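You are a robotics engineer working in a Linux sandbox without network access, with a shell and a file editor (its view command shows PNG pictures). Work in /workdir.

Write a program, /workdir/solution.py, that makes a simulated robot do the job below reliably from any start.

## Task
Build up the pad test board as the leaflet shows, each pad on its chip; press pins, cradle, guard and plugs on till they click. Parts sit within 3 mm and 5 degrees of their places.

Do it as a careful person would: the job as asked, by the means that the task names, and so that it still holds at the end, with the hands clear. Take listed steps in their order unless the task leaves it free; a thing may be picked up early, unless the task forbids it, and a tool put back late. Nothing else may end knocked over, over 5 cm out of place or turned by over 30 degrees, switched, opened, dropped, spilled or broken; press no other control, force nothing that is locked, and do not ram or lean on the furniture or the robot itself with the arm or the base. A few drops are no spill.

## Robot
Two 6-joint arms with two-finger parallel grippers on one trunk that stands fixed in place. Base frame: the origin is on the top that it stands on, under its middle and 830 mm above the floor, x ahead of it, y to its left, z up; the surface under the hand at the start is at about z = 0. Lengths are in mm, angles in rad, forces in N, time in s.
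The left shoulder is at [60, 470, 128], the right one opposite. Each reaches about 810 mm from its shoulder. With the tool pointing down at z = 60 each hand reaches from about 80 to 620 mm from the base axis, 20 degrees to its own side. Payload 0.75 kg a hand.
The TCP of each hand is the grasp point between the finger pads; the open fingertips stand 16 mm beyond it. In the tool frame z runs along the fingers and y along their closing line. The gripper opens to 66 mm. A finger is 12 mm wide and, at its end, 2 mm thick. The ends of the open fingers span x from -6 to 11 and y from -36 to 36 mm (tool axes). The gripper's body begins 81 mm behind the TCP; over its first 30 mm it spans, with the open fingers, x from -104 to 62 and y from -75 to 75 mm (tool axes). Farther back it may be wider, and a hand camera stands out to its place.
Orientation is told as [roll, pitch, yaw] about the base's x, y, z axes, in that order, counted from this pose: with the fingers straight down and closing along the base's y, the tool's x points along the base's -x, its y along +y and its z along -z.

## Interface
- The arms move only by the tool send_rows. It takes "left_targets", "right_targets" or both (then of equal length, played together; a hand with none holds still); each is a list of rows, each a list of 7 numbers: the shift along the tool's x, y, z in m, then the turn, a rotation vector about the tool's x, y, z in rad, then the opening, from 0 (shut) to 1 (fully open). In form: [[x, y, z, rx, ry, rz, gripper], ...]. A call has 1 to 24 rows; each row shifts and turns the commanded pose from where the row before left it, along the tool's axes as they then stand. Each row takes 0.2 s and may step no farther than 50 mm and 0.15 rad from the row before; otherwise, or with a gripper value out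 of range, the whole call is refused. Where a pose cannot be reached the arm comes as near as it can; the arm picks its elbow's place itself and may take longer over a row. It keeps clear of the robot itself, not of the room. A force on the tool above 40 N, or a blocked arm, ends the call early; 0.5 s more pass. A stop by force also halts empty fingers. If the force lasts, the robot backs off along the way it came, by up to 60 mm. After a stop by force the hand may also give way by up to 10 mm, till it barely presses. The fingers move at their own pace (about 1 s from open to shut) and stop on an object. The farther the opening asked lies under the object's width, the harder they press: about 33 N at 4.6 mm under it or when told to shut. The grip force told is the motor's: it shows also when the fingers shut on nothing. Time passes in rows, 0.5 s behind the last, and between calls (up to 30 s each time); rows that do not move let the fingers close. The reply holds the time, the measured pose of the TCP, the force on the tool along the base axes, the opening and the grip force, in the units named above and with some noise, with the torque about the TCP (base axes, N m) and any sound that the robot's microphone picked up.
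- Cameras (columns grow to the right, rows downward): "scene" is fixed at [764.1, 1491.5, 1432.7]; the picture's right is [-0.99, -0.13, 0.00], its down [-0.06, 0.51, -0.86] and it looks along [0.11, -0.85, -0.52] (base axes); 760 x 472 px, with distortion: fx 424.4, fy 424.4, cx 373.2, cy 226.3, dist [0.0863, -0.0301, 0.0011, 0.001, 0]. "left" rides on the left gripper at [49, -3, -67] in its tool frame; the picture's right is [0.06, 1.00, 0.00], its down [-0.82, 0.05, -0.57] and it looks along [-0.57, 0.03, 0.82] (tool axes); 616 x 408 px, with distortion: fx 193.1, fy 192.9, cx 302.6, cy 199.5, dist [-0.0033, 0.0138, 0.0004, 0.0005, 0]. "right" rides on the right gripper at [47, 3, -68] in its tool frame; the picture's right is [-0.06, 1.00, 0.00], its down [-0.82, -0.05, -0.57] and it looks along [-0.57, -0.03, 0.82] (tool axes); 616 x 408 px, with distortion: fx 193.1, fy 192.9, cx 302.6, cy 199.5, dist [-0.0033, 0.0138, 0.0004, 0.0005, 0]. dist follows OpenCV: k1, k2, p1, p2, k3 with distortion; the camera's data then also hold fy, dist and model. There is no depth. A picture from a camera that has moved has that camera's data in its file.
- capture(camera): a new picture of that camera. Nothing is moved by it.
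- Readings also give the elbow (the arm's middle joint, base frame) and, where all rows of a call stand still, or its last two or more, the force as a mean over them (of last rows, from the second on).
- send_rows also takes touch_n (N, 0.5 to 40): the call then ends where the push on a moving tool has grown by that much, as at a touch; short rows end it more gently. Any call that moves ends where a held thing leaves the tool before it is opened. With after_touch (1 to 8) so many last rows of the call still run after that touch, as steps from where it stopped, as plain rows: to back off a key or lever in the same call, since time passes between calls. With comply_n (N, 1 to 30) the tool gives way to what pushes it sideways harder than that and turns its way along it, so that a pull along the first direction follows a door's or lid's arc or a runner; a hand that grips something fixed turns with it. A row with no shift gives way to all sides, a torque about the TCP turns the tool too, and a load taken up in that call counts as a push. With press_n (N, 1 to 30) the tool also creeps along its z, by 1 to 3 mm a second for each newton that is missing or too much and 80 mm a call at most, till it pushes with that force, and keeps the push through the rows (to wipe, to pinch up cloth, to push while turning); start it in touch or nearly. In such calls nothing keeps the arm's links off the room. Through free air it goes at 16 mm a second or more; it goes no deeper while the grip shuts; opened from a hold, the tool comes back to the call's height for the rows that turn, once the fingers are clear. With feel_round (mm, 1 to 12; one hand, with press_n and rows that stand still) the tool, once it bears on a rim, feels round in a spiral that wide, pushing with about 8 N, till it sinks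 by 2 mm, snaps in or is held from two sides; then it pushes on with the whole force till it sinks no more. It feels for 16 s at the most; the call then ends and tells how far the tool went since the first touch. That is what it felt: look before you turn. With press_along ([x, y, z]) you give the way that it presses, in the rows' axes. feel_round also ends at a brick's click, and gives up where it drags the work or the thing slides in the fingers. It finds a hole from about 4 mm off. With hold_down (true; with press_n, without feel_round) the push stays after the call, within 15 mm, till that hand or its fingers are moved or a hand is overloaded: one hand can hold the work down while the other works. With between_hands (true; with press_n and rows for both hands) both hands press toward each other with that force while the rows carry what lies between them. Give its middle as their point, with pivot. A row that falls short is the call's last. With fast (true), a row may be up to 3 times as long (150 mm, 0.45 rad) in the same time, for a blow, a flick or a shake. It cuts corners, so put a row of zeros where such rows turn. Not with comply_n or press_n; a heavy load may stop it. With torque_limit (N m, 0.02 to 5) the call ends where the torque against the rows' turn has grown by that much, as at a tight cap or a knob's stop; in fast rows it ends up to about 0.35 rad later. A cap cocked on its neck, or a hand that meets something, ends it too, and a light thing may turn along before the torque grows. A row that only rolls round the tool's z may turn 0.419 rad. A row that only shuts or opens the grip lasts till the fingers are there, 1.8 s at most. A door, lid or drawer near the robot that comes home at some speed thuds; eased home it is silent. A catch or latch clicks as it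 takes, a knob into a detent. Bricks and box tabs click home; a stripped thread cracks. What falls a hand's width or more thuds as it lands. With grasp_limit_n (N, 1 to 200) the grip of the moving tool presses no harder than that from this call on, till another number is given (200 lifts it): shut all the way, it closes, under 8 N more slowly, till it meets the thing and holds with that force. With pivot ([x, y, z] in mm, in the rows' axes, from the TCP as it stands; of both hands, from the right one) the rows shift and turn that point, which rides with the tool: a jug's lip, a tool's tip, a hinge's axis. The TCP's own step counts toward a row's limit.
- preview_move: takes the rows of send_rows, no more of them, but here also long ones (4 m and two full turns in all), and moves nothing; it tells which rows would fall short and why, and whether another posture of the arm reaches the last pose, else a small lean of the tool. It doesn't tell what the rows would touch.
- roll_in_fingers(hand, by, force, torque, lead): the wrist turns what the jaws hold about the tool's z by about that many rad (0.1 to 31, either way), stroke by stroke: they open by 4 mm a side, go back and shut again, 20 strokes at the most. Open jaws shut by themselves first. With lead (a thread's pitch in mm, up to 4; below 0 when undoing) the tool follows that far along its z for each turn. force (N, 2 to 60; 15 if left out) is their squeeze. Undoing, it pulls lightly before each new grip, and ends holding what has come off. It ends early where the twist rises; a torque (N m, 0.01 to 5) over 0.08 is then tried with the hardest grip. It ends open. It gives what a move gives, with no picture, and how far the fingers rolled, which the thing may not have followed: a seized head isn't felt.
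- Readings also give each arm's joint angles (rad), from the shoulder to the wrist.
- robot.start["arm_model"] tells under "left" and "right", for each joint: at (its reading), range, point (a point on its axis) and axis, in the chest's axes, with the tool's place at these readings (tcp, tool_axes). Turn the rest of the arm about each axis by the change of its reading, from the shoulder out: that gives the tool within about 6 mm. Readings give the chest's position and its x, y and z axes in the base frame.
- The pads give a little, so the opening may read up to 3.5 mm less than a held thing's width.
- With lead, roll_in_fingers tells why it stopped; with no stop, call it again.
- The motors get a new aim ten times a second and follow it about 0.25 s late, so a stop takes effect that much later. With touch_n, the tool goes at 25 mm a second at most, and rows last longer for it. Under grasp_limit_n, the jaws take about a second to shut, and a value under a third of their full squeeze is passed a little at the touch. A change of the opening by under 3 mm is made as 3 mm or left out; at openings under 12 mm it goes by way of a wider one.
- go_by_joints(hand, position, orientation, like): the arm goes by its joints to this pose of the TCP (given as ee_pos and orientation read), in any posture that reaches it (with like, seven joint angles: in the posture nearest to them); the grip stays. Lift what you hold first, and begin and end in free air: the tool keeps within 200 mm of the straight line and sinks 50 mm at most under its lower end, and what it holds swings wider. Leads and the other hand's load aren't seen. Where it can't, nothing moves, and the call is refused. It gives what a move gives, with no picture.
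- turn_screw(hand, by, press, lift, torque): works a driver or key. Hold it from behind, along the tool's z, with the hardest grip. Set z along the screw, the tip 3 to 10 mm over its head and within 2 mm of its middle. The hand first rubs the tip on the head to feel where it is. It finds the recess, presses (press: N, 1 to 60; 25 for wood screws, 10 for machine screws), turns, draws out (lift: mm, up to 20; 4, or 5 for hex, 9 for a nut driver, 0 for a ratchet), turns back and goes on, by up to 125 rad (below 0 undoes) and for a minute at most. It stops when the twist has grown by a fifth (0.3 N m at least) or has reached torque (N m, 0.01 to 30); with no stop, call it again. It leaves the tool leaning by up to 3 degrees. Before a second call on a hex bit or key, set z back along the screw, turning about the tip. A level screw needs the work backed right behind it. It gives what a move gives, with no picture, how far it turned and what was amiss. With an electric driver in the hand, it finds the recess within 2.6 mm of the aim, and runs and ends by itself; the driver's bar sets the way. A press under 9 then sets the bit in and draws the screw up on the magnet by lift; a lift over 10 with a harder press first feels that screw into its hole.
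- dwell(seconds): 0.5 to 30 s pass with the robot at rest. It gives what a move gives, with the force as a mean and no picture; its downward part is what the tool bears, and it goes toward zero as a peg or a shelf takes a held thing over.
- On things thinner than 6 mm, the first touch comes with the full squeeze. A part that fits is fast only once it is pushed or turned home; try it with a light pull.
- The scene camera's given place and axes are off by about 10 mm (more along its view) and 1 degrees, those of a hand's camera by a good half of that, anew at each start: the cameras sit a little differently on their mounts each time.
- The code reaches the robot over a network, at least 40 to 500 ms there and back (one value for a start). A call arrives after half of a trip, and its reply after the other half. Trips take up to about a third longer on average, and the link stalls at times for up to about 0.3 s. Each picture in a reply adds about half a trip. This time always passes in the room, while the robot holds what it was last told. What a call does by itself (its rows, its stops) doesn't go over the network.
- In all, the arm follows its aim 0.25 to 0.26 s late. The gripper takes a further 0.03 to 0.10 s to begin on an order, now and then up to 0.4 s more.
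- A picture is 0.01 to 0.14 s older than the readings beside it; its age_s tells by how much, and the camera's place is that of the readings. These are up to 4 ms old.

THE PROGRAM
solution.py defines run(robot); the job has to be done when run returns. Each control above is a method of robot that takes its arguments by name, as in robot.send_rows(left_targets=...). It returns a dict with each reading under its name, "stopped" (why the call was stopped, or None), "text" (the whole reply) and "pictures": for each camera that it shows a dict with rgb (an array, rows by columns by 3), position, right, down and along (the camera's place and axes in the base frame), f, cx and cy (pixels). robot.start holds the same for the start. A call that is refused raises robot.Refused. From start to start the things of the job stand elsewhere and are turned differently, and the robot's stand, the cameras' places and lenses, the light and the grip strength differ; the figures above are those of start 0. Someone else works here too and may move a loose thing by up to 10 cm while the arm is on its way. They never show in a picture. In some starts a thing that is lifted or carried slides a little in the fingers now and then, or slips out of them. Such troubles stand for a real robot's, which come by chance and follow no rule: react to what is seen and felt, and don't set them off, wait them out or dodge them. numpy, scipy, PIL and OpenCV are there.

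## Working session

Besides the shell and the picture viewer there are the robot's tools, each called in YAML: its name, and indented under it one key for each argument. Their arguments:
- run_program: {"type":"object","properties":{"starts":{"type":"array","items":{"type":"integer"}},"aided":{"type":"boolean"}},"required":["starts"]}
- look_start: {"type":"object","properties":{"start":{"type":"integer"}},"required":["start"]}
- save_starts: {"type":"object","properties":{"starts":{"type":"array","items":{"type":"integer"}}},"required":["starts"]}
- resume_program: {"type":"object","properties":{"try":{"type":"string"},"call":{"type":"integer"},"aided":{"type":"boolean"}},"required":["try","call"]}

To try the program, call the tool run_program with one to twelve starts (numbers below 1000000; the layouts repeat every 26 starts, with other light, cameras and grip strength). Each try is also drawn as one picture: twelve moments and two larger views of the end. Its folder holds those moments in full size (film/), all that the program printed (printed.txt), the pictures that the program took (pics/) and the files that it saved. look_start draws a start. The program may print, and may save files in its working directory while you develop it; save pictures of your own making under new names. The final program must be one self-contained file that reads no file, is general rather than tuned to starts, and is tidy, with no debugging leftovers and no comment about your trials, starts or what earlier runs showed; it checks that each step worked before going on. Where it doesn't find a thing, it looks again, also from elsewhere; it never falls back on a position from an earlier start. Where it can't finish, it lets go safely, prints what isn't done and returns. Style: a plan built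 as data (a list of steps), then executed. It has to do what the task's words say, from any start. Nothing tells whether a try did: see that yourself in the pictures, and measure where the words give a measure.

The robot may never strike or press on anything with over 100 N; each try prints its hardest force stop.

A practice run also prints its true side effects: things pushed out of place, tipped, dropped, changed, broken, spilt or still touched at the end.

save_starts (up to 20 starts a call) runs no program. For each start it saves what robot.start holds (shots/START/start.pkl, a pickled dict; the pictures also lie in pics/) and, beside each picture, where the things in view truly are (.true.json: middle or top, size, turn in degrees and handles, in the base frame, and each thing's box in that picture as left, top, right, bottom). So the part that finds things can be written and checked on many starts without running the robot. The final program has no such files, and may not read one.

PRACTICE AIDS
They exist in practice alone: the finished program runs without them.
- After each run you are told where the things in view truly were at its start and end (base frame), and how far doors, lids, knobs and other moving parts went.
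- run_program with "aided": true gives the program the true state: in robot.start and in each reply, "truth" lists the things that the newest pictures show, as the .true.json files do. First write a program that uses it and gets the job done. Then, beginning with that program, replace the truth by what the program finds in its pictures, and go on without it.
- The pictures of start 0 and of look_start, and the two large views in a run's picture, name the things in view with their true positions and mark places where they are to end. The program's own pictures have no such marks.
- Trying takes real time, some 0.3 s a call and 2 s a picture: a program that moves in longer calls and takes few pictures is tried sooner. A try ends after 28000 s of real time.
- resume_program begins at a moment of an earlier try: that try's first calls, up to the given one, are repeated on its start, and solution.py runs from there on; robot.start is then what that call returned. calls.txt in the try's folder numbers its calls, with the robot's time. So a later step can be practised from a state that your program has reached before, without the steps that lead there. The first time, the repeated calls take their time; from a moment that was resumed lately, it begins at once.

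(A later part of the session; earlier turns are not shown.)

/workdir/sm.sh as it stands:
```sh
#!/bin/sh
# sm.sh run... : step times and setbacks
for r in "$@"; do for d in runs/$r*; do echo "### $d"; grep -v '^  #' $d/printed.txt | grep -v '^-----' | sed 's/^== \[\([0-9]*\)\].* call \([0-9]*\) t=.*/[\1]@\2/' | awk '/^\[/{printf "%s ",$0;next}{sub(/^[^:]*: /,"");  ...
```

run_program:
  starts: [2635,2748,2602,2637,2612,2613]

```text
start 2635: the program ran to its end; ended at 2937 s after 1591 calls; force stops 0; side effects: none; picture: runs/061_start2635/film.png
truly, at the start (base frame, mm): pad test board middle [472.0, 71.0, 22.0], turned -21.0 degrees; gap pad middle [308.0, -124.0, 19.0], turned 45.0 degrees; gap pad middle [354.0, -78.0, 18.0], turned 45.0 degrees; gap pad middle [262.0, -170.0, 20.0], turned 45.0 degrees; heat sink middle [253.0, -69.0, 23.0], turned 45.0 degrees; cooling fan middle [704.0, 245.0, 18.0], turned -1.0 degrees; cooling fan middle [665.0, 400.0, 18.0], turned -91.0 degrees; push pin middle [262.0, 92.0, 6.0], turned -145.0 degrees; push pin middle [265.0, 17.0, 14.0], turned 12.0 degrees; push pin middle [301.0, 58.0, 9.0], turned 18.0 degrees; fan cradle middle [619.0, 202.0, 20.0], turned 45.0 degrees; fan guard middle [750.0, 335.0, 16.0], turned 28.0 degrees; sensor plug middle [597.0, 309.0, 14.0], turned -12.0 degrees; sensor plug middle [685.0, 148.0, 6.0], turned 19.0 degrees; sensor plug middle [506.0, 341.0, 6.0], turned 134.0 degrees; test board leaflet middle [214.0, 288.0, 133.0], turned 41.0 degrees
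truly, at the end (base frame, mm): pad test board middle [472.0, 70.0, 22.0], turned -21.0 degrees; heat sink middle [475.0, 81.0, 47.0], turned 159.0 degrees; cooling fan middle [496.0, 73.0, 75.0], turned -22.0 degrees; cooling fan middle [455.0, 90.0, 75.0], turned -112.0 degrees; push pin middle [421.0, 122.0, 43.0], turned 71.0 degrees; push pin middle [544.0, 74.0, 45.0], turned 72.0 degrees; push pin middle [408.0, 89.0, 43.0], turned -139.0 degrees; push pin middle [531.0, 41.0, 43.0], turned -125.0 degrees; fan cradle middle [475.0, 81.0, 61.0], turned -22.0 degrees; fan guard middle [475.0, 81.0, 80.0], turned -22.0 degrees; sensor plug middle [420.0, 49.0, 38.0], turned -173.0 degrees; sensor plug middle [457.0, 34.0, 38.0], turned -58.0 degrees; sensor plug middle [495.0, 19.0, 38.0], turned -58.0 degrees; test board leaflet middle [213.0, 293.0, 133.0], turned 41.0 degrees
truly, parts that move: seventh island drawer slides from 0 (shut) to 360 (open) mm: 0 at the start, 0 to 0 on the way, 0 at the end; sixth island drawer slides from 0 (shut) to 360 (open) mm: 0 at the start, 0 to 0 on the way, 0 at the end
 #1543 ok 124s cpu 8s
== [] lay down what is held call 1543 t=2806
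  #1544 ok 1s cpu 0s
== [18] put the leaflet back call 1544 t=2809
  #1557 leaflet 0.66 683 [0.42 -0.92 0 0.01 -0.01 0.97]
  #1557 way 25.00 [-4.7 239 128] [-1.41 -0.91 2.27 0.08 1.27 -1.63]
  #1564 gripped 2.60 [4 0.6 -0.9]
  #1576 set 2.60 [2.6 -4.2 1.8] [2.02 -0.66 0.08]
  #1589 leaflet 0.71 631 [-0.92 5.38 -0.01 -0.03 0 0.5]
  #1591 ok 61s cpu 3s
== [19] take the hands away call 1591 t=2937
  #1591 ok 0s cpu 0s
The board is built up.
--------------------------------------------------------------------------------------------------------------------------------------------------------------------------------------------------------------------------------------------------------------------------------------------------------------------------------------------------------------------------------------------------------------------------------------------------------------------------------------------------------------------------------------------------------------------------------------------------------------------------------------------------------------------------------------------------------------------------------------------------------------------------------------------------------------------------------------------------------------------------------------------------------------------------------------------------------------------------------------------------------------------------------------------------------------------------------------------------------------------------------------------------------------------------------------------------------------------------------------------------------------------------------------------------------------------------------------------------------------------------------------------------------------------------------------------------------------------------------------------------------------------------------------------------------------------------------------------------------------------------------------------------------------------------------------------------------------------------------------------------------------------------------------------------------------------------------------------------------------------------------------------------------------------------------------------------------------------------------------------------------------------------------------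--------------------------------

start 2748: the program ran to its end; ended at 3994 s after 1851 calls; force stops 0; side effects: none; picture: runs/061_start2748/film.png
truly, at the start (base frame, mm): pad test board middle [327.0, 76.0, 22.0], turned 136.0 degrees; gap pad middle [240.0, -119.0, 19.0], turned 48.0 degrees; gap pad middle [284.0, -71.0, 18.0], turned 48.0 degrees; gap pad middle [196.0, -168.0, 20.0], turned 48.0 degrees; heat sink middle [183.0, -68.0, 23.0], turned 48.0 degrees; cooling fan middle [511.0, 227.0, 18.0], turned -40.0 degrees; cooling fan middle [538.0, 316.0, 18.0], turned -178.0 degrees; fan cradle middle [567.0, 153.0, 20.0], turned -144.0 degrees; fan guard middle [665.0, 324.0, 16.0], turned 58.0 degrees; sensor plug middle [514.0, 441.0, 6.0], turned 105.0 degrees; sensor plug middle [567.0, 387.0, 14.0], turned -171.0 degrees; sensor plug middle [534.0, 415.0, 14.0], turned 18.0 degrees; test board leaflet middle [223.0, 346.0, 133.0], turned 45.0 degrees; fan board middle [544.0, 276.0, 13.0], turned 44.0 degrees
truly, at the end (base frame, mm): pad test board middle [327.0, 77.0, 22.0], turned 136.0 degrees; heat sink middle [318.0, 68.0, 47.0], turned 136.0 degrees; cooling fan middle [303.0, 83.0, 75.0], turned -44.0 degrees; cooling fan middle [334.0, 53.0, 75.0], turned 136.0 degrees; push pin middle [353.0, 9.0, 44.0], turned 4.0 degrees; push pin middle [378.0, 35.0, 45.0], turned 35.0 degrees; push pin middle [284.0, 127.0, 43.0], turned 163.0 degrees; fan cradle middle [318.0, 68.0, 61.0], turned -44.0 degrees; fan guard middle [318.0, 68.0, 80.0], turned 136.0 degrees; sensor plug middle [383.0, 77.0, 38.0], turned -131.0 degrees; sensor plug middle [354.0, 105.0, 38.0], turned 22.0 degrees; sensor plug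 middle [325.0, 133.0, 38.0], turned 82.0 degrees; test board leaflet middle [230.0, 341.0, 133.0], turned 44.0 degrees; table sign middle [622.0, 651.0, 55.0], turned -41.0 degrees; fan board middle [545.0, 276.0, 13.0], turned 44.0 degrees
truly, parts that move: seventh island drawer slides from 0 (shut) to 360 (open) mm: 0 at the start, 0 to 0 on the way, 0 at the end; sixth island drawer slides from 0 (shut) to 360 (open) mm: 0 at the start, 0 to 0 on the way, 0 at the end
-0]
  #1807 ok 148s cpu 14s
== [] lay down what is held call 1807 t=3864
  #1808 ok 1s cpu 0s
== [18] put the leaflet back call 1808 t=3868
  #1819 leaflet 0.60 621 [-1.46 -1.78 0 0.01 0 -0.95]
  #1819 way 25.00 [-38 236 127] [-1.8 -0.9 2.26 0.21 1.33 -2]
  #1823 gripped 2.60 [-1.7 -2.9 6.3]
  #1836 set 2.60 [1.6 1.7 -5] [-0.54 -0.52 -2.25]
  #1849 leaflet 0.61 670 [-0.95 3.33 -0 -0.01 0 -0.06]
  #1851 ok 71s cpu 3s
== [19] take the hands away call 1851 t=3994
  #1851 ok 0s cpu 0s
The board is built up.
----------------------------------------------------------------------------------------------------------------------------------------------------------------------------------------------------------------------------------------------------------------------------------------------------------------------------------------------------------------------------------------------------------------------------------------------------------------------------------------------------------------------------------------------------------------------------------------------------------------------------------------------------------------------------------------------------------------------------------------------------------------------------------------------------------------------------------------------------------------------------------------------------------------------------------------------------------------------------------------------------------------------------------------------------------------------------------------------------------------------------------------------------------------------------------------------------------------------------------------------------------------------------------------------------------------------------------------------------------------------------------------------------------------------------------------------------------------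------------------------------------------------------------------------------------------------------------------------------------------------------------------------------------------------------------------------------------------------------------------------------------------------------------------------------------------------------------------------------------------------------------------------------------------------------------------------------------------------------------------------------------------------------------------------------------------------------

start 2602: the program ran to its end; ended at 2495 s after 1491 calls; force stops 0; side effects: none; picture: runs/061_start2602/film.png
truly, at the start (base frame, mm): pad test board middle [240.0, 20.0, 22.0], turned -90.0 degrees; gap pad middle [200.0, 273.0, 19.0], turned -90.0 degrees; gap pad middle [199.0, 208.0, 18.0], turned -90.0 degrees; gap pad middle [200.0, 338.0, 20.0], turned -90.0 degrees; heat sink middle [277.0, 273.0, 23.0], turned -90.0 degrees; cooling fan middle [272.0, -194.0, 18.0], turned 172.0 degrees; cooling fan middle [328.0, -131.0, 18.0], turned -58.0 degrees; push pin middle [302.0, 125.0, 6.0], turned 89.0 degrees; push pin middle [363.0, 414.0, 6.0], turned -54.0 degrees; fan cradle middle [178.0, -151.0, 20.0], turned 41.0 degrees; fan guard middle [265.0, -380.0, 15.0], turned 25.0 degrees; sensor plug middle [190.0, -327.0, 14.0], turned 28.0 degrees; sensor plug middle [259.0, -275.0, 14.0], turned 72.0 degrees; sensor plug middle [65.0, -228.0, 7.0], turned -154.0 degrees; test board leaflet middle [523.0, 110.0, 133.0], turned -90.0 degrees; fan board middle [260.0, -245.0, 13.0], turned -90.0 degrees
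truly, at the end (base frame, mm): pad test board middle [240.0, 20.0, 22.0], turned -90.0 degrees; heat sink middle [251.0, 19.0, 47.0], turned -90.0 degrees; push pin middle [269.0, 86.0, 45.0], turned -40.0 degrees; push pin middle [270.0, -46.0, 43.0], turned -5.0 degrees; push pin middle [234.0, -46.0, 43.0], turned 51.0 degrees; push pin middle [234.0, 86.0, 43.0], turned 5.0 degrees; fan cradle middle [251.0, 19.0, 61.0], turned 90.0 degrees; fan guard middle [251.0, 19.0, 80.0], turned 90.0 degrees; sensor plug middle [201.0, 60.0, 38.0], turned 123.0 degrees; sensor plug middle [201.0, -20.0, 38.0], turned 15.0 degrees; table sign middle [470.0, -550.0, 55.0], turned -176.0 degrees; heat sink board middle [265.0, 273.0, 13.0], turned -90.0 degrees; fan board middle [260.0, -245.0, 13.0], turned -90.0 degrees
truly, parts that move: seventh island drawer slides from 0 (shut) to 360 (open) mm: 0 at the start, 0 to 0 on the way, 0 at the end; sixth island drawer slides from 0 (shut) to 360 (open) mm: 0 at the start, 0 to 0 on the way, 0 at the end
[0.22 -0.23 -0.25]
  #1471 in [0 0] 0.34 [0.51 0.34 0.34]
  #1477 TEXT right heard: snap
  #1477 pushed -0.55 1 [-0.5 5.5 23] [0.47 0.18 -0.55]
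  #1487 board 0.66 2020 [0.26 0.07 -0.11 0.24 -0.15 -0.11]
  #1487 mounted 0.65 0.38 266 [0.18 0.3 -0.36 0.28 1.13 -0]
  #1487 ok 114s cpu 14s
== [] lay down what is held call 1487 t=2479
  #1488 ok 1s cpu 0s
== [18] put the leaflet back call 1488 t=2482
  #1488 ok 0s cpu 0s
== [19] take the hands away call 1488 t=2482
  #1491 ok 4s cpu 0s
The board is built up.
----------------------------------------------------------------------------------------------------------------------------------------------------------------------------------------------------------------------------------------------------------------------------------------------------------------------------------------------------------------------------------------------------------------------------------------------------------------------------------------------------------------------------------------------------------------------------------------------------------------------------------------------------------------------------------------------------------------------------------------------------------------------------------------------------------------------------------------------------------------------------------------------------------------------------------------------------------------------------------------------------------------------------------------------------------------------------------------------------------------------------------------------------------------------------------------------------------------------------------------------------------------------------------------------------------------------------------------------------------------------------------------------------------------------------------------------------------------------------------------------------------------------------------------------------------------------------------------------------------------------------------------------------------------------------------------------------------------------------------------------------------------------------------------------------------------------------------------------------------------------------------------------------------------------------------------------------------------------------------------------------------------------------------------------------------------------

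start 2637: the program did not end by itself; ended at 2273 s after 1310 calls; force stops 0; side effects: none; picture: runs/061_start2637/film.png
truly, at the start (base frame, mm): pad test board middle [357.0, 33.0, 22.0], turned 140.0 degrees; gap pad middle [219.0, -230.0, 19.0], turned 12.0 degrees; gap pad middle [283.0, -216.0, 18.0], turned 12.0 degrees; gap pad middle [156.0, -243.0, 20.0], turned 12.0 degrees; heat sink middle [204.0, -154.0, 23.0], turned 12.0 degrees; cooling fan middle [443.0, 153.0, 18.0], turned -165.0 degrees; cooling fan middle [581.0, 339.0, 18.0], turned -69.0 degrees; push pin middle [248.0, -85.0, 14.0], turned 136.0 degrees; fan cradle middle [579.0, 73.0, 19.0], turned -98.0 degrees; fan guard middle [721.0, 210.0, 12.0], turned 53.0 degrees; sensor plug middle [492.0, 131.0, 14.0], turned 93.0 degrees; sensor plug middle [389.0, 245.0, 6.0], turned 121.0 degrees; sensor plug middle [635.0, 268.0, 14.0], turned 16.0 degrees; test board leaflet middle [191.0, 257.0, 133.0], turned 38.0 degrees; heat sink board middle [206.0, -166.0, 13.0], turned 12.0 degrees; fan board middle [555.0, 216.0, 13.0], turned 45.0 degrees
truly, at the end (base frame, mm): pad test board middle [357.0, 33.0, 22.0], turned 140.0 degrees; heat sink middle [349.0, 24.0, 47.0], turned -39.0 degrees; cooling fan middle [366.0, 11.0, 75.0], turned -129.0 degrees; cooling fan middle [332.0, 39.0, 75.0], turned -129.0 degrees; push pin middle [310.0, 80.0, 43.0], turned 178.0 degrees; push pin middle [412.0, -4.0, 43.0], turned -176.0 degrees; push pin middle [389.0, -32.0, 44.0], turned 35.0 degrees; push pin middle [287.0, 52.0, 43.0], turned 161.0 degrees; fan cradle middle [349.0, 25.0, 61.0], turned 141.0 degrees; fan guard middle [721.0, 210.0,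 12.0], turned 53.0 degrees; sensor plug middle [492.0, 131.0, 14.0], turned 93.0 degrees; sensor plug middle [389.0, 245.0, 6.0], turned 121.0 degrees; sensor plug middle [635.0, 268.0, 14.0], turned 16.0 degrees; test board leaflet middle [169.0, 695.0, 133.0], turned 163.0 degrees; table sign middle [622.0, 580.0, 55.0], turned -41.0 degrees
truly, parts that move: seventh island drawer slides from 0 (shut) to 360 (open) mm: 0 at the start, 0 to 0 on the way, 0 at the end; sixth island drawer slides from 0 (shut) to 360 (open) mm: 0 at the start, 0 to 0 on the way, 0 at the end
ut 55.80
  #1162 held 0.72 0.72 550 [0.25 0.19 -0.28 0.41 -0.09 0.08] [0.25 0.2 -0.28 0.47 -0.1 0.08]
  #1162   taken  [0.23 0.17 -0.27 0.41 -0.09 0.08]
  #1165 held 0.73 0.73 1100 [0.23 0.13 -0.29 0.26 -0.02 0.09] [0.24 0.14 -0.29 0.29 -0.03 0.09]
  #1165   taken  [0.22 0.12 -0.27 0.26 -0.02 0.09]
  #1165 board 0.66 261 [-0.17 -0.44 -1.71 -0.35 -0.02 0.37]
  #1167 over [-0.25 0.14 0.16]
  #1177 over [0.09 -0.07 -0.02]
  #1186 in [0 0] 0.39 [-0.08 -0.23 0.39]
  #1190 TEXT left heard: snap
  #1190 pushed -0.32 1 [-1.5 1.7 20] [-0.28 -0.06 -0.32]
  #1200 board 0.67 899 [0.14 0.88 0.62 0.76 0.14 -0.5]
  #1200 mounted 0.68 1.00 1177 [0.14 0.7 -0.9 1.57 -0.55 0.54]
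  #1200 ok 88s cpu 8s
== [12] lay the first fan in call 1200 t=2121
  #1202 move fan Move left 0.46 True
  #1210 approach fan [0.62]
  #1210 then Move 0.47 True
  #1218 at 0.20 [0.19 -0.07 -0.23] 7.75 52 [-8.2 8.4 -1.3]
  #1219 shut 38.80
  #1224 held 0.73 0.73 253 [0.74 -0.13 -0.43 -0.88 -0.55 -0.2] [0.78 -0.2 -0.43 -1.08 -0.67 -0.35]
  #1224   taken  [0.62 -0.13 -0.3 -0.88 -0.55 -0.2]
  #1227 held 0.71 0.71 506 [0.76 -0.22 -0.44 -1.15 -0.6 -0.42] [0.79 -0.25 -0.45 -1.25 -0.67 -0.48]
  #1227   taken  [0.64 -0.22 -0.31 -1.15 -0.6 -0.42]
  #1227 board 0.67 1304 [-0.43 -0.6 -0.41 -0.49 0.52 0.23]
  #1227 host 0.71 798 [0.04 -0.09 0.06 -0.15 -0.05 0.12]
  #1229 over [-0.39 0.04 0.34]
  #1243 over [-0.68 0.13 -1.46]
  #1248 in [0 0] -0.99 [0.2 -0.51 -0.99]
  #1258 board 0.66 1606 [0.23 -0.29 0.28 -0.16 -0.1 0.23]
  #1258 mounted 0.65 1.00 547 [-0.03 0.35 -0.1 1.04 -0.74 0.38]
  #1258 ok 37s cpu 2s
== [13] lay the second fan in call 1258 t=2195
  #1260 move fan Move left 0.35 True
  #1268 approach fan [0.63]
  #1268 then Move 0.36 True
  #1274 at 0.67 [-0.42 -0.57 -0.68] 1.85 52 [11 -3.2 2.5]
  #1275 shut 38.90
  #1281 held 0.71 0.71 250 [0.58 -0.21 -0.49 -1.33 0.83 -0.06] [0.51 -0.33 -0.54 -1.71 1.04 -0.24]
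  #1281   taken  [0.46 -0.21 -0.34 -1.33 0.83 -0.06]
  #1284 held 0.69 0.69 500 [0.52 -0.25 -0.46 -1.43 0.92 -0.01] [0.47 -0.3 -0.51 -1.61 1.09 -0.09]
  #1284   taken  [0.42 -0.25 -0.32 -1.43 0.92 -0.01]
  #1284 board 0.68 1290 [-0.35 0.06 -0.15 0.07 0.01 -0.14]
  #1284 host 0.69 557 [-0.08 0 -0.04 0.11 0.18 0.08]
  #1286 over [-0.48 0.06 -0.24]
  #1292 over [0.18 -0.19 -0.07]
  #1298 in [0 0] 0.20 [-0.02 -0.16 0.2]
  #1308 board 0.64 2223 [0.18 0.4 -0.14 0.21 -0.24 -0.08]
  #1308 mounted 0.67 1.00 547 [0.16 0.69 -0.19 0.76 -1.15 0.45]
  #1308 ok 42s cpu 3s
== [14] press the guard on call 1308 t=2264

start 2612: the program ran to its end; ended at 2578 s after 1586 calls; force stops 0; side effects: none; picture: runs/061_start2612/film.png
truly, at the start (base frame, mm): pad test board middle [419.0, -54.0, 22.0], turned -132.0 degrees; gap pad middle [611.0, -194.0, 19.0], turned 138.0 degrees; gap pad middle [563.0, -150.0, 18.0], turned 138.0 degrees; gap pad middle [659.0, -238.0, 20.0], turned 138.0 degrees; heat sink middle [559.0, -251.0, 23.0], turned 138.0 degrees; cooling fan middle [202.0, 67.0, 18.0], turned -156.0 degrees; cooling fan middle [87.0, 210.0, 16.0], turned -173.0 degrees; push pin middle [731.0, -198.0, 6.0], turned -177.0 degrees; push pin middle [516.0, -127.0, 13.0], turned 151.0 degrees; push pin middle [688.0, -133.0, 6.0], turned -69.0 degrees; push pin middle [429.0, -210.0, 6.0], turned -82.0 degrees; fan cradle middle [308.0, 98.0, 20.0], turned 133.0 degrees; fan guard middle [237.0, -34.0, 14.0], turned -76.0 degrees; sensor plug middle [377.0, 146.0, 6.0], turned 26.0 degrees; sensor plug middle [81.0, 128.0, 14.0], turned -8.0 degrees; sensor plug middle [267.0, 61.0, 14.0], turned 152.0 degrees
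truly, at the end (base frame, mm): pad test board middle [419.0, -53.0, 22.0], turned -132.0 degrees; heat sink middle [428.0, -61.0, 47.0], turned -132.0 degrees; cooling fan middle [442.0, -44.0, 75.0], turned -132.0 degrees; cooling fan middle [414.0, -77.0, 75.0], turned -132.0 degrees; push pin middle [485.0, -25.0, 43.0], turned -49.0 degrees; push pin middle [459.0, 0.0, 43.0], turned -117.0 degrees; push pin middle [397.0, -122.0, 44.0], turned -150.0 degrees; push pin middle [370.0, -98.0, 43.0], turned -20.0 degrees; fan cradle middle [428.0, -61.0, 61.0], turned 48.0 degrees; fan guard middle [428.0, -61.0, 80.0], turned -132.0 degrees; sensor plug middle [417.0, 2.0, 38.0], turned -91.0 degrees; sensor plug middle [390.0, -27.0, 38.0], turned -171.0 degrees; sensor plug middle [363.0, -57.0, 38.0], turned -155.0 degrees; test board leaflet middle [165.0, -252.0, 133.0], turned 129.0 degrees; heat sink board middle [568.0, -242.0, 13.0], turned 137.0 degrees
]
  #1541 ok 94s cpu 6s
== [] lay down what is held call 1541 t=2453
  #1542 ok 1s cpu 0s
== [18] put the leaflet back call 1542 t=2455
  #1555 leaflet 0.53 940 [0.2 -2.44 0 0.01 0 0.97]
  #1555 way 25.00 [-99 236 128] [-0.64 -0.77 2.21 -0.37 1.32 -0.75]
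  #1559 gripped 2.60 [-2.3 0.3 5.9]
  #1571 set 2.60 [0.6 4.7 6.4] [-0.25 0.55 -3.58]
  #1584 leaflet 0.63 1001 [-0.6 5.64 -0.01 -0.05 0 -1.8]
  #1586 ok 54s cpu 3s
== [19] take the hands away call 1586 t=2578
  #1586 ok 0s cpu 0s
The board is built up.
----------------------------------------------------------------------------------------------------------------------------------------------------------------------------------------------------------------------------------------------------------------------------------------------------------------------------------------------------------------------------------------------------------------------------------------------------------------------------------------------------------------------------------------------------------------------------------------------------------------------------------------------------------------------------------------------------------------------------------------------------------------------------------------------------------------------------------------------------------------------------------------------------------------------------------------------------------------------------------------------------------------------------------------------------------------------------------------------------------------------------------------------------------------------------------------------------------------------------------------------------------------------------------------------------------------------------------------------------------------------------------------------------------------------------------------------------------------------------------------------------------------------------------------------------------------------------------------------------------------------------------------------------------------------------------------------------------------------------------------------------------------------------------------------------------------------------------------------------------------------------------------------------------------------------------------------------------------------------------------------------------------------------------------------------------------------

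start 2613: the program ran to its end; ended at 3787 s after 1980 calls; force stops 3, the hardest at 40 N; side effects: none; picture: runs/061_start2613/film.png
truly, at the start (base frame, mm): pad test board middle [399.0, -13.0, 22.0], turned 121.0 degrees; gap pad middle [237.0, -194.0, 19.0], turned 45.0 degrees; gap pad middle [283.0, -148.0, 18.0], turned 45.0 degrees; gap pad middle [191.0, -240.0, 20.0], turned 45.0 degrees; heat sink middle [182.0, -140.0, 23.0], turned 45.0 degrees; cooling fan middle [580.0, 347.0, 18.0], turned -118.0 degrees; cooling fan middle [536.0, 206.0, 18.0], turned -49.0 degrees; push pin middle [284.0, -75.0, 12.0], turned 63.0 degrees; push pin middle [181.0, 8.0, 6.0], turned 120.0 degrees; push pin middle [328.0, -139.0, 14.0], turned 15.0 degrees; push pin middle [294.0, -206.0, 12.0], turned -11.0 degrees; fan cradle middle [559.0, 90.0, 20.0], turned 99.0 degrees; fan guard middle [638.0, 240.0, 16.0], turned -132.0 degrees; sensor plug middle [615.0, 138.0, 14.0], turned -138.0 degrees; sensor plug middle [397.0, 194.0, 14.0], turned 106.0 degrees; sensor plug middle [474.0, 183.0, 14.0], turned -21.0 degrees
truly, at the end (base frame, mm): pad test board middle [421.0, 0.0, 22.0], turned 109.0 degrees; heat sink middle [409.0, -5.0, 47.0], turned -71.0 degrees; cooling fan middle [402.0, 17.0, 75.0], turned -161.0 degrees; cooling fan middle [417.0, -25.0, 75.0], turned -70.0 degrees; push pin middle [371.0, 52.0, 44.0], turned -148.0 degrees; push pin middle [414.0, -72.0, 44.0], turned 138.0 degrees; push pin middle [448.0, -60.0, 44.0], turned -56.0 degrees; push pin middle [405.0, 64.0, 46.0], turned 129.0 degrees; fan cradle middle [409.0, -5.0, 61.0], turned 110.0 degrees; fan guard middle [409.0, -5.0,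 80.0], turned 110.0 degrees; sensor plug middle [471.0, -25.0, 38.0], turned 74.0 degrees; sensor plug middle [457.0, 13.0, 38.0], turned 62.0 degrees; sensor plug middle [444.0, 51.0, 38.0], turned 72.0 degrees; test board leaflet middle [163.0, 253.0, 133.0], turned 45.0 degrees; table sign middle [622.0, 580.0, 55.0], turned -41.0 degrees; fan board middle [538.0, 212.0, 13.0], turned 43.0 degrees
d): the held thing left the tool; the commanded pose is now the measured one [0.2 -2.7 -1]
  #1936 set 0.00 [0.2 -2.7 -1] [119 239 57]
  #1949 leaflet 0.52 754 [25 8.6 -0 -0.01 -0.01 1.18]
  #1949 way 25.00 [59 229 129] [-0.1 -0.89 2.26 -0.25 1.36 -0.87]
  #1954 gripped 2.70 [-1.6 1 3.4]
  #1965 set 2.70 [2.8 -5.2 5.6] [-0.22 -0.43 -4.24]
  #1978 leaflet 0.74 670 [-3.95 5.39 -0.01 -0.03 0 0.38]
  #1980 ok 95s cpu 5s
== [19] take the hands away call 1980 t=3787
  #1980 ok 0s cpu 0s
The board is built up.
----------------------------------------------------------------------------------------------------------------------------------------------------------------------------------------------------------------------------------------------------------------------------------------------------------------------------------------------------------------------------------------------------------------------------------------------------------------------------------------------------------------------------------------------------------------------------------------------------------------------------------------------------------------------------------------------------------------------------------------------------------------------------------------------------------------------------------------------------------------------------------------------------------------------------------------------------------------------------------------------------------------------------------------------------------------------------------------------------------------------------------------------------------------------------------------------------------------------------------------------------------------------------------------------------------------------------------------------------------------------------------------------------------------------------------------------------------------------------------------------------------------------------------------------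------------------------------------------------------------------------------------------------------------------------------------------------------------------------------------------------------------------------------------------------------------------------------------------------------------------------------------------------------------------------------------------------------------------------------------------------------------------------------------------------------------------------
```

```bash
cd /workdir; ls -la runs/061_start2637 | head -40; tail -5 runs/061_start2637/calls.txt; tail -c 600 runs/061_start2637/printed.txt; ./sm.sh 061; free -m; df -h /workdir | tail -1
```

```text
total 4664
drwxr-xr-x   4 agent agent    4096 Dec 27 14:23 .
drwxr-xr-x 129 agent agent    4096 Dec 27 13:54 ..
-rw-r--r--   1 agent agent   28373 Jan  1  1970 calls.txt
drwxr-xr-x   2 agent agent    4096 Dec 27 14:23 film
-rw-r--r--   1 agent agent 1378239 Jan  1  1970 film.png
drwxr-xr-x   2 agent agent   20480 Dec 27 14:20 pics
-rw-r--r--   1 agent agent   11912 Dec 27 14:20 printed.txt
-rw-r--r--   1 agent agent  141764 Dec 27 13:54 solution.py
-rw-r--r--   1 agent agent  110589 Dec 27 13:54 state_0.pkl
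-rw-r--r--   1 agent agent  114883 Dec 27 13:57 state_1.pkl
-rw-r--r--   1 agent agent  233703 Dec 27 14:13 state_10.pkl
-rw-r--r--   1 agent agent  234602 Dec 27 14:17 state_11.pkl
-rw-r--r--   1 agent agent  299711 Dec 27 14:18 state_12.pkl
-rw-r--r--   1 agent agent  337612 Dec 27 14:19 state_13.pkl
-rw-r--r--   1 agent agent  374899 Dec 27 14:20 state_14.pkl
-rw-r--r--   1 agent agent  115416 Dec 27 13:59 state_2.pkl
-rw-r--r--   1 agent agent  121788 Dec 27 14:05 state_3.pkl
-rw-r--r--   1 agent agent  137779 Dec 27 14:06 state_4.pkl
-rw-r--r--   1 agent agent  155247 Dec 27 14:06 state_5.pkl
-rw-r--r--   1 agent agent  173463 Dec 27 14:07 state_6.pkl
-rw-r--r--   1 agent agent  231558 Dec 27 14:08 state_7.pkl
-rw-r--r--   1 agent agent  232193 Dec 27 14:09 state_8.pkl
-rw-r--r--   1 agent agent  233021 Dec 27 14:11 state_9.pkl
-rw-r--r--   1 agent agent   33188 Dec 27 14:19 trace.txt
1306 2262.8 s send_rows
1307 2263.9 s dwell
1308 2264.1 s capture
1309 2270.6 s send_rows
1310 2272.8 s send_rows
  taken  [0.46 -0.21 -0.34 -1.33 0.83 -0.06]
  #1284 held 0.69 0.69 500 [0.52 -0.25 -0.46 -1.43 0.92 -0.01] [0.47 -0.3 -0.51 -1.61 1.09 -0.09]
  #1284   taken  [0.42 -0.25 -0.32 -1.43 0.92 -0.01]
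  #1284 board 0.68 1290 [-0.35 0.06 -0.15 0.07 0.01 -0.14]
  #1284 host 0.69 557 [-0.08 0 -0.04 0.11 0.18 0.08]
  #1286 over [-0.48 0.06 -0.24]
  #1292 over [0.18 -0.19 -0.07]
  #1298 in [0 0] 0.20 [-0.02 -0.16 0.2]
  #1308 board 0.64 2223 [0.18 0.4 -0.14 0.21 -0.24 -0.08]
  #1308 mounted 0.67 1.00 547 [0.16 0.69 -0.19 0.76 -1.15 0.45]
  #1308 ok 42s cpu 3s
== [14] press the guard on call 1308 t=2264
### runs/061_start2602
[0]@0 [1]@139 [2]@139 [3]@327 [4]@372 [5]@428 [6]@473 [7]@531 [8]@588 [9]@650 [10]@710 [11]@884 [12]@949 [13]@1006 [14]@1066 [15]@1124 
     ! the red plug isn't where it was
[16]@1228 [17]@1384 []@1487 [18]@1488 [19]@1488 
     ! The board is built up.

### runs/061_start2612
[0]@0 [1]@131 [2]@192 [3]@358 [4]@405 [5]@456 [6]@501 [7]@571 [8]@659 [9]@770 [10]@888 [11]@1010 [12]@1078 [13]@1135 
     ! the fan is held awkwardly
[14]@1235 [15]@1300 [16]@1392 [17]@1464 []@1541 [18]@1542 [19]@1586 
     ! The board is built up.

### runs/061_start2613
[0]@0 [1]@135 [2]@195 [3]@358 [4]@412 [5]@461 [6]@504 [7]@554 [8]@619 [9]@722 [10]@848 [11]@955 [12]@1013 [13]@1058 [14]@1124 [15]@1196 [16]@1278 
     ! the white plug isn't between the fingers
     ! the white plug isn't where it was
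     ! the white plug isn't where it was
     ! the board isn't where it was
[17]@1846 []@1914 [18]@1915 [19]@1980 
     ! The board is built up.

  #789 STOPPED right stopped in row 2 (right hand): the force on the tool passed its limit at 40 N (the readings are from after the stop); the command
  #802 STOPPED right stopped in row 2 (right hand): the force on the tool passed its limit at 40 N (the readings are from after the stop); the command
  #813 STOPPED right stopped in row 2 (right hand): the force on the tool passed its limit at 40 N (the readings are from after the stop); the command
  #1936 STOPPED left stopped in row 17 (left hand): the held thing left the tool; the commanded pose is now the measured one [0.2 -2.7 -1]
### runs/061_start2635
[0]@0 [1]@134 [2]@195 [3]@411 [4]@469 [5]@518 [6]@568 [7]@617 [8]@684 [9]@745 [10]@864 [11]@940 [12]@1016 [13]@1068 [14]@1134 [15]@1207 [16]@1317 [17]@1433 []@1543 [18]@1544 [19]@1591 
     ! The board is built up.

  #593   taken SLID [0.03 0.11 -9.11 0.07 -0.19 0.17]
  #596   taken SLID [0.01 0.11 -9.11 0.07 -0.18 0.18]
### runs/061_start2637
[0]@0 [1]@134 [2]@195 [3]@414 [4]@461 [5]@517 [6]@559 [7]@618 [8]@730 
     ! the fingers catch on something beside the pin
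[9]@836 [10]@930 [11]@1106 [12]@1200 [13]@1258 [14]@1308 

### runs/061_start2748
[0]@0 [1]@132 [2]@193 [3]@422 [4]@470 [5]@516 [6]@567 [7]@625 [8]@696 [9]@799 [10]@903 [11]@1007 [12]@1074 
     ! the fan isn't where it was
[13]@1141 [14]@1311 [15]@1405 [16]@1497 [17]@1699 []@1807 [18]@1808 [19]@1851 
     ! The board is built up.

               total        used        free      shared  buff/cache   available
Mem:            3984         374        3500          13         351        3610
Swap:              0           0           0
/dev/vda        252G   11G   71G  13% /
```

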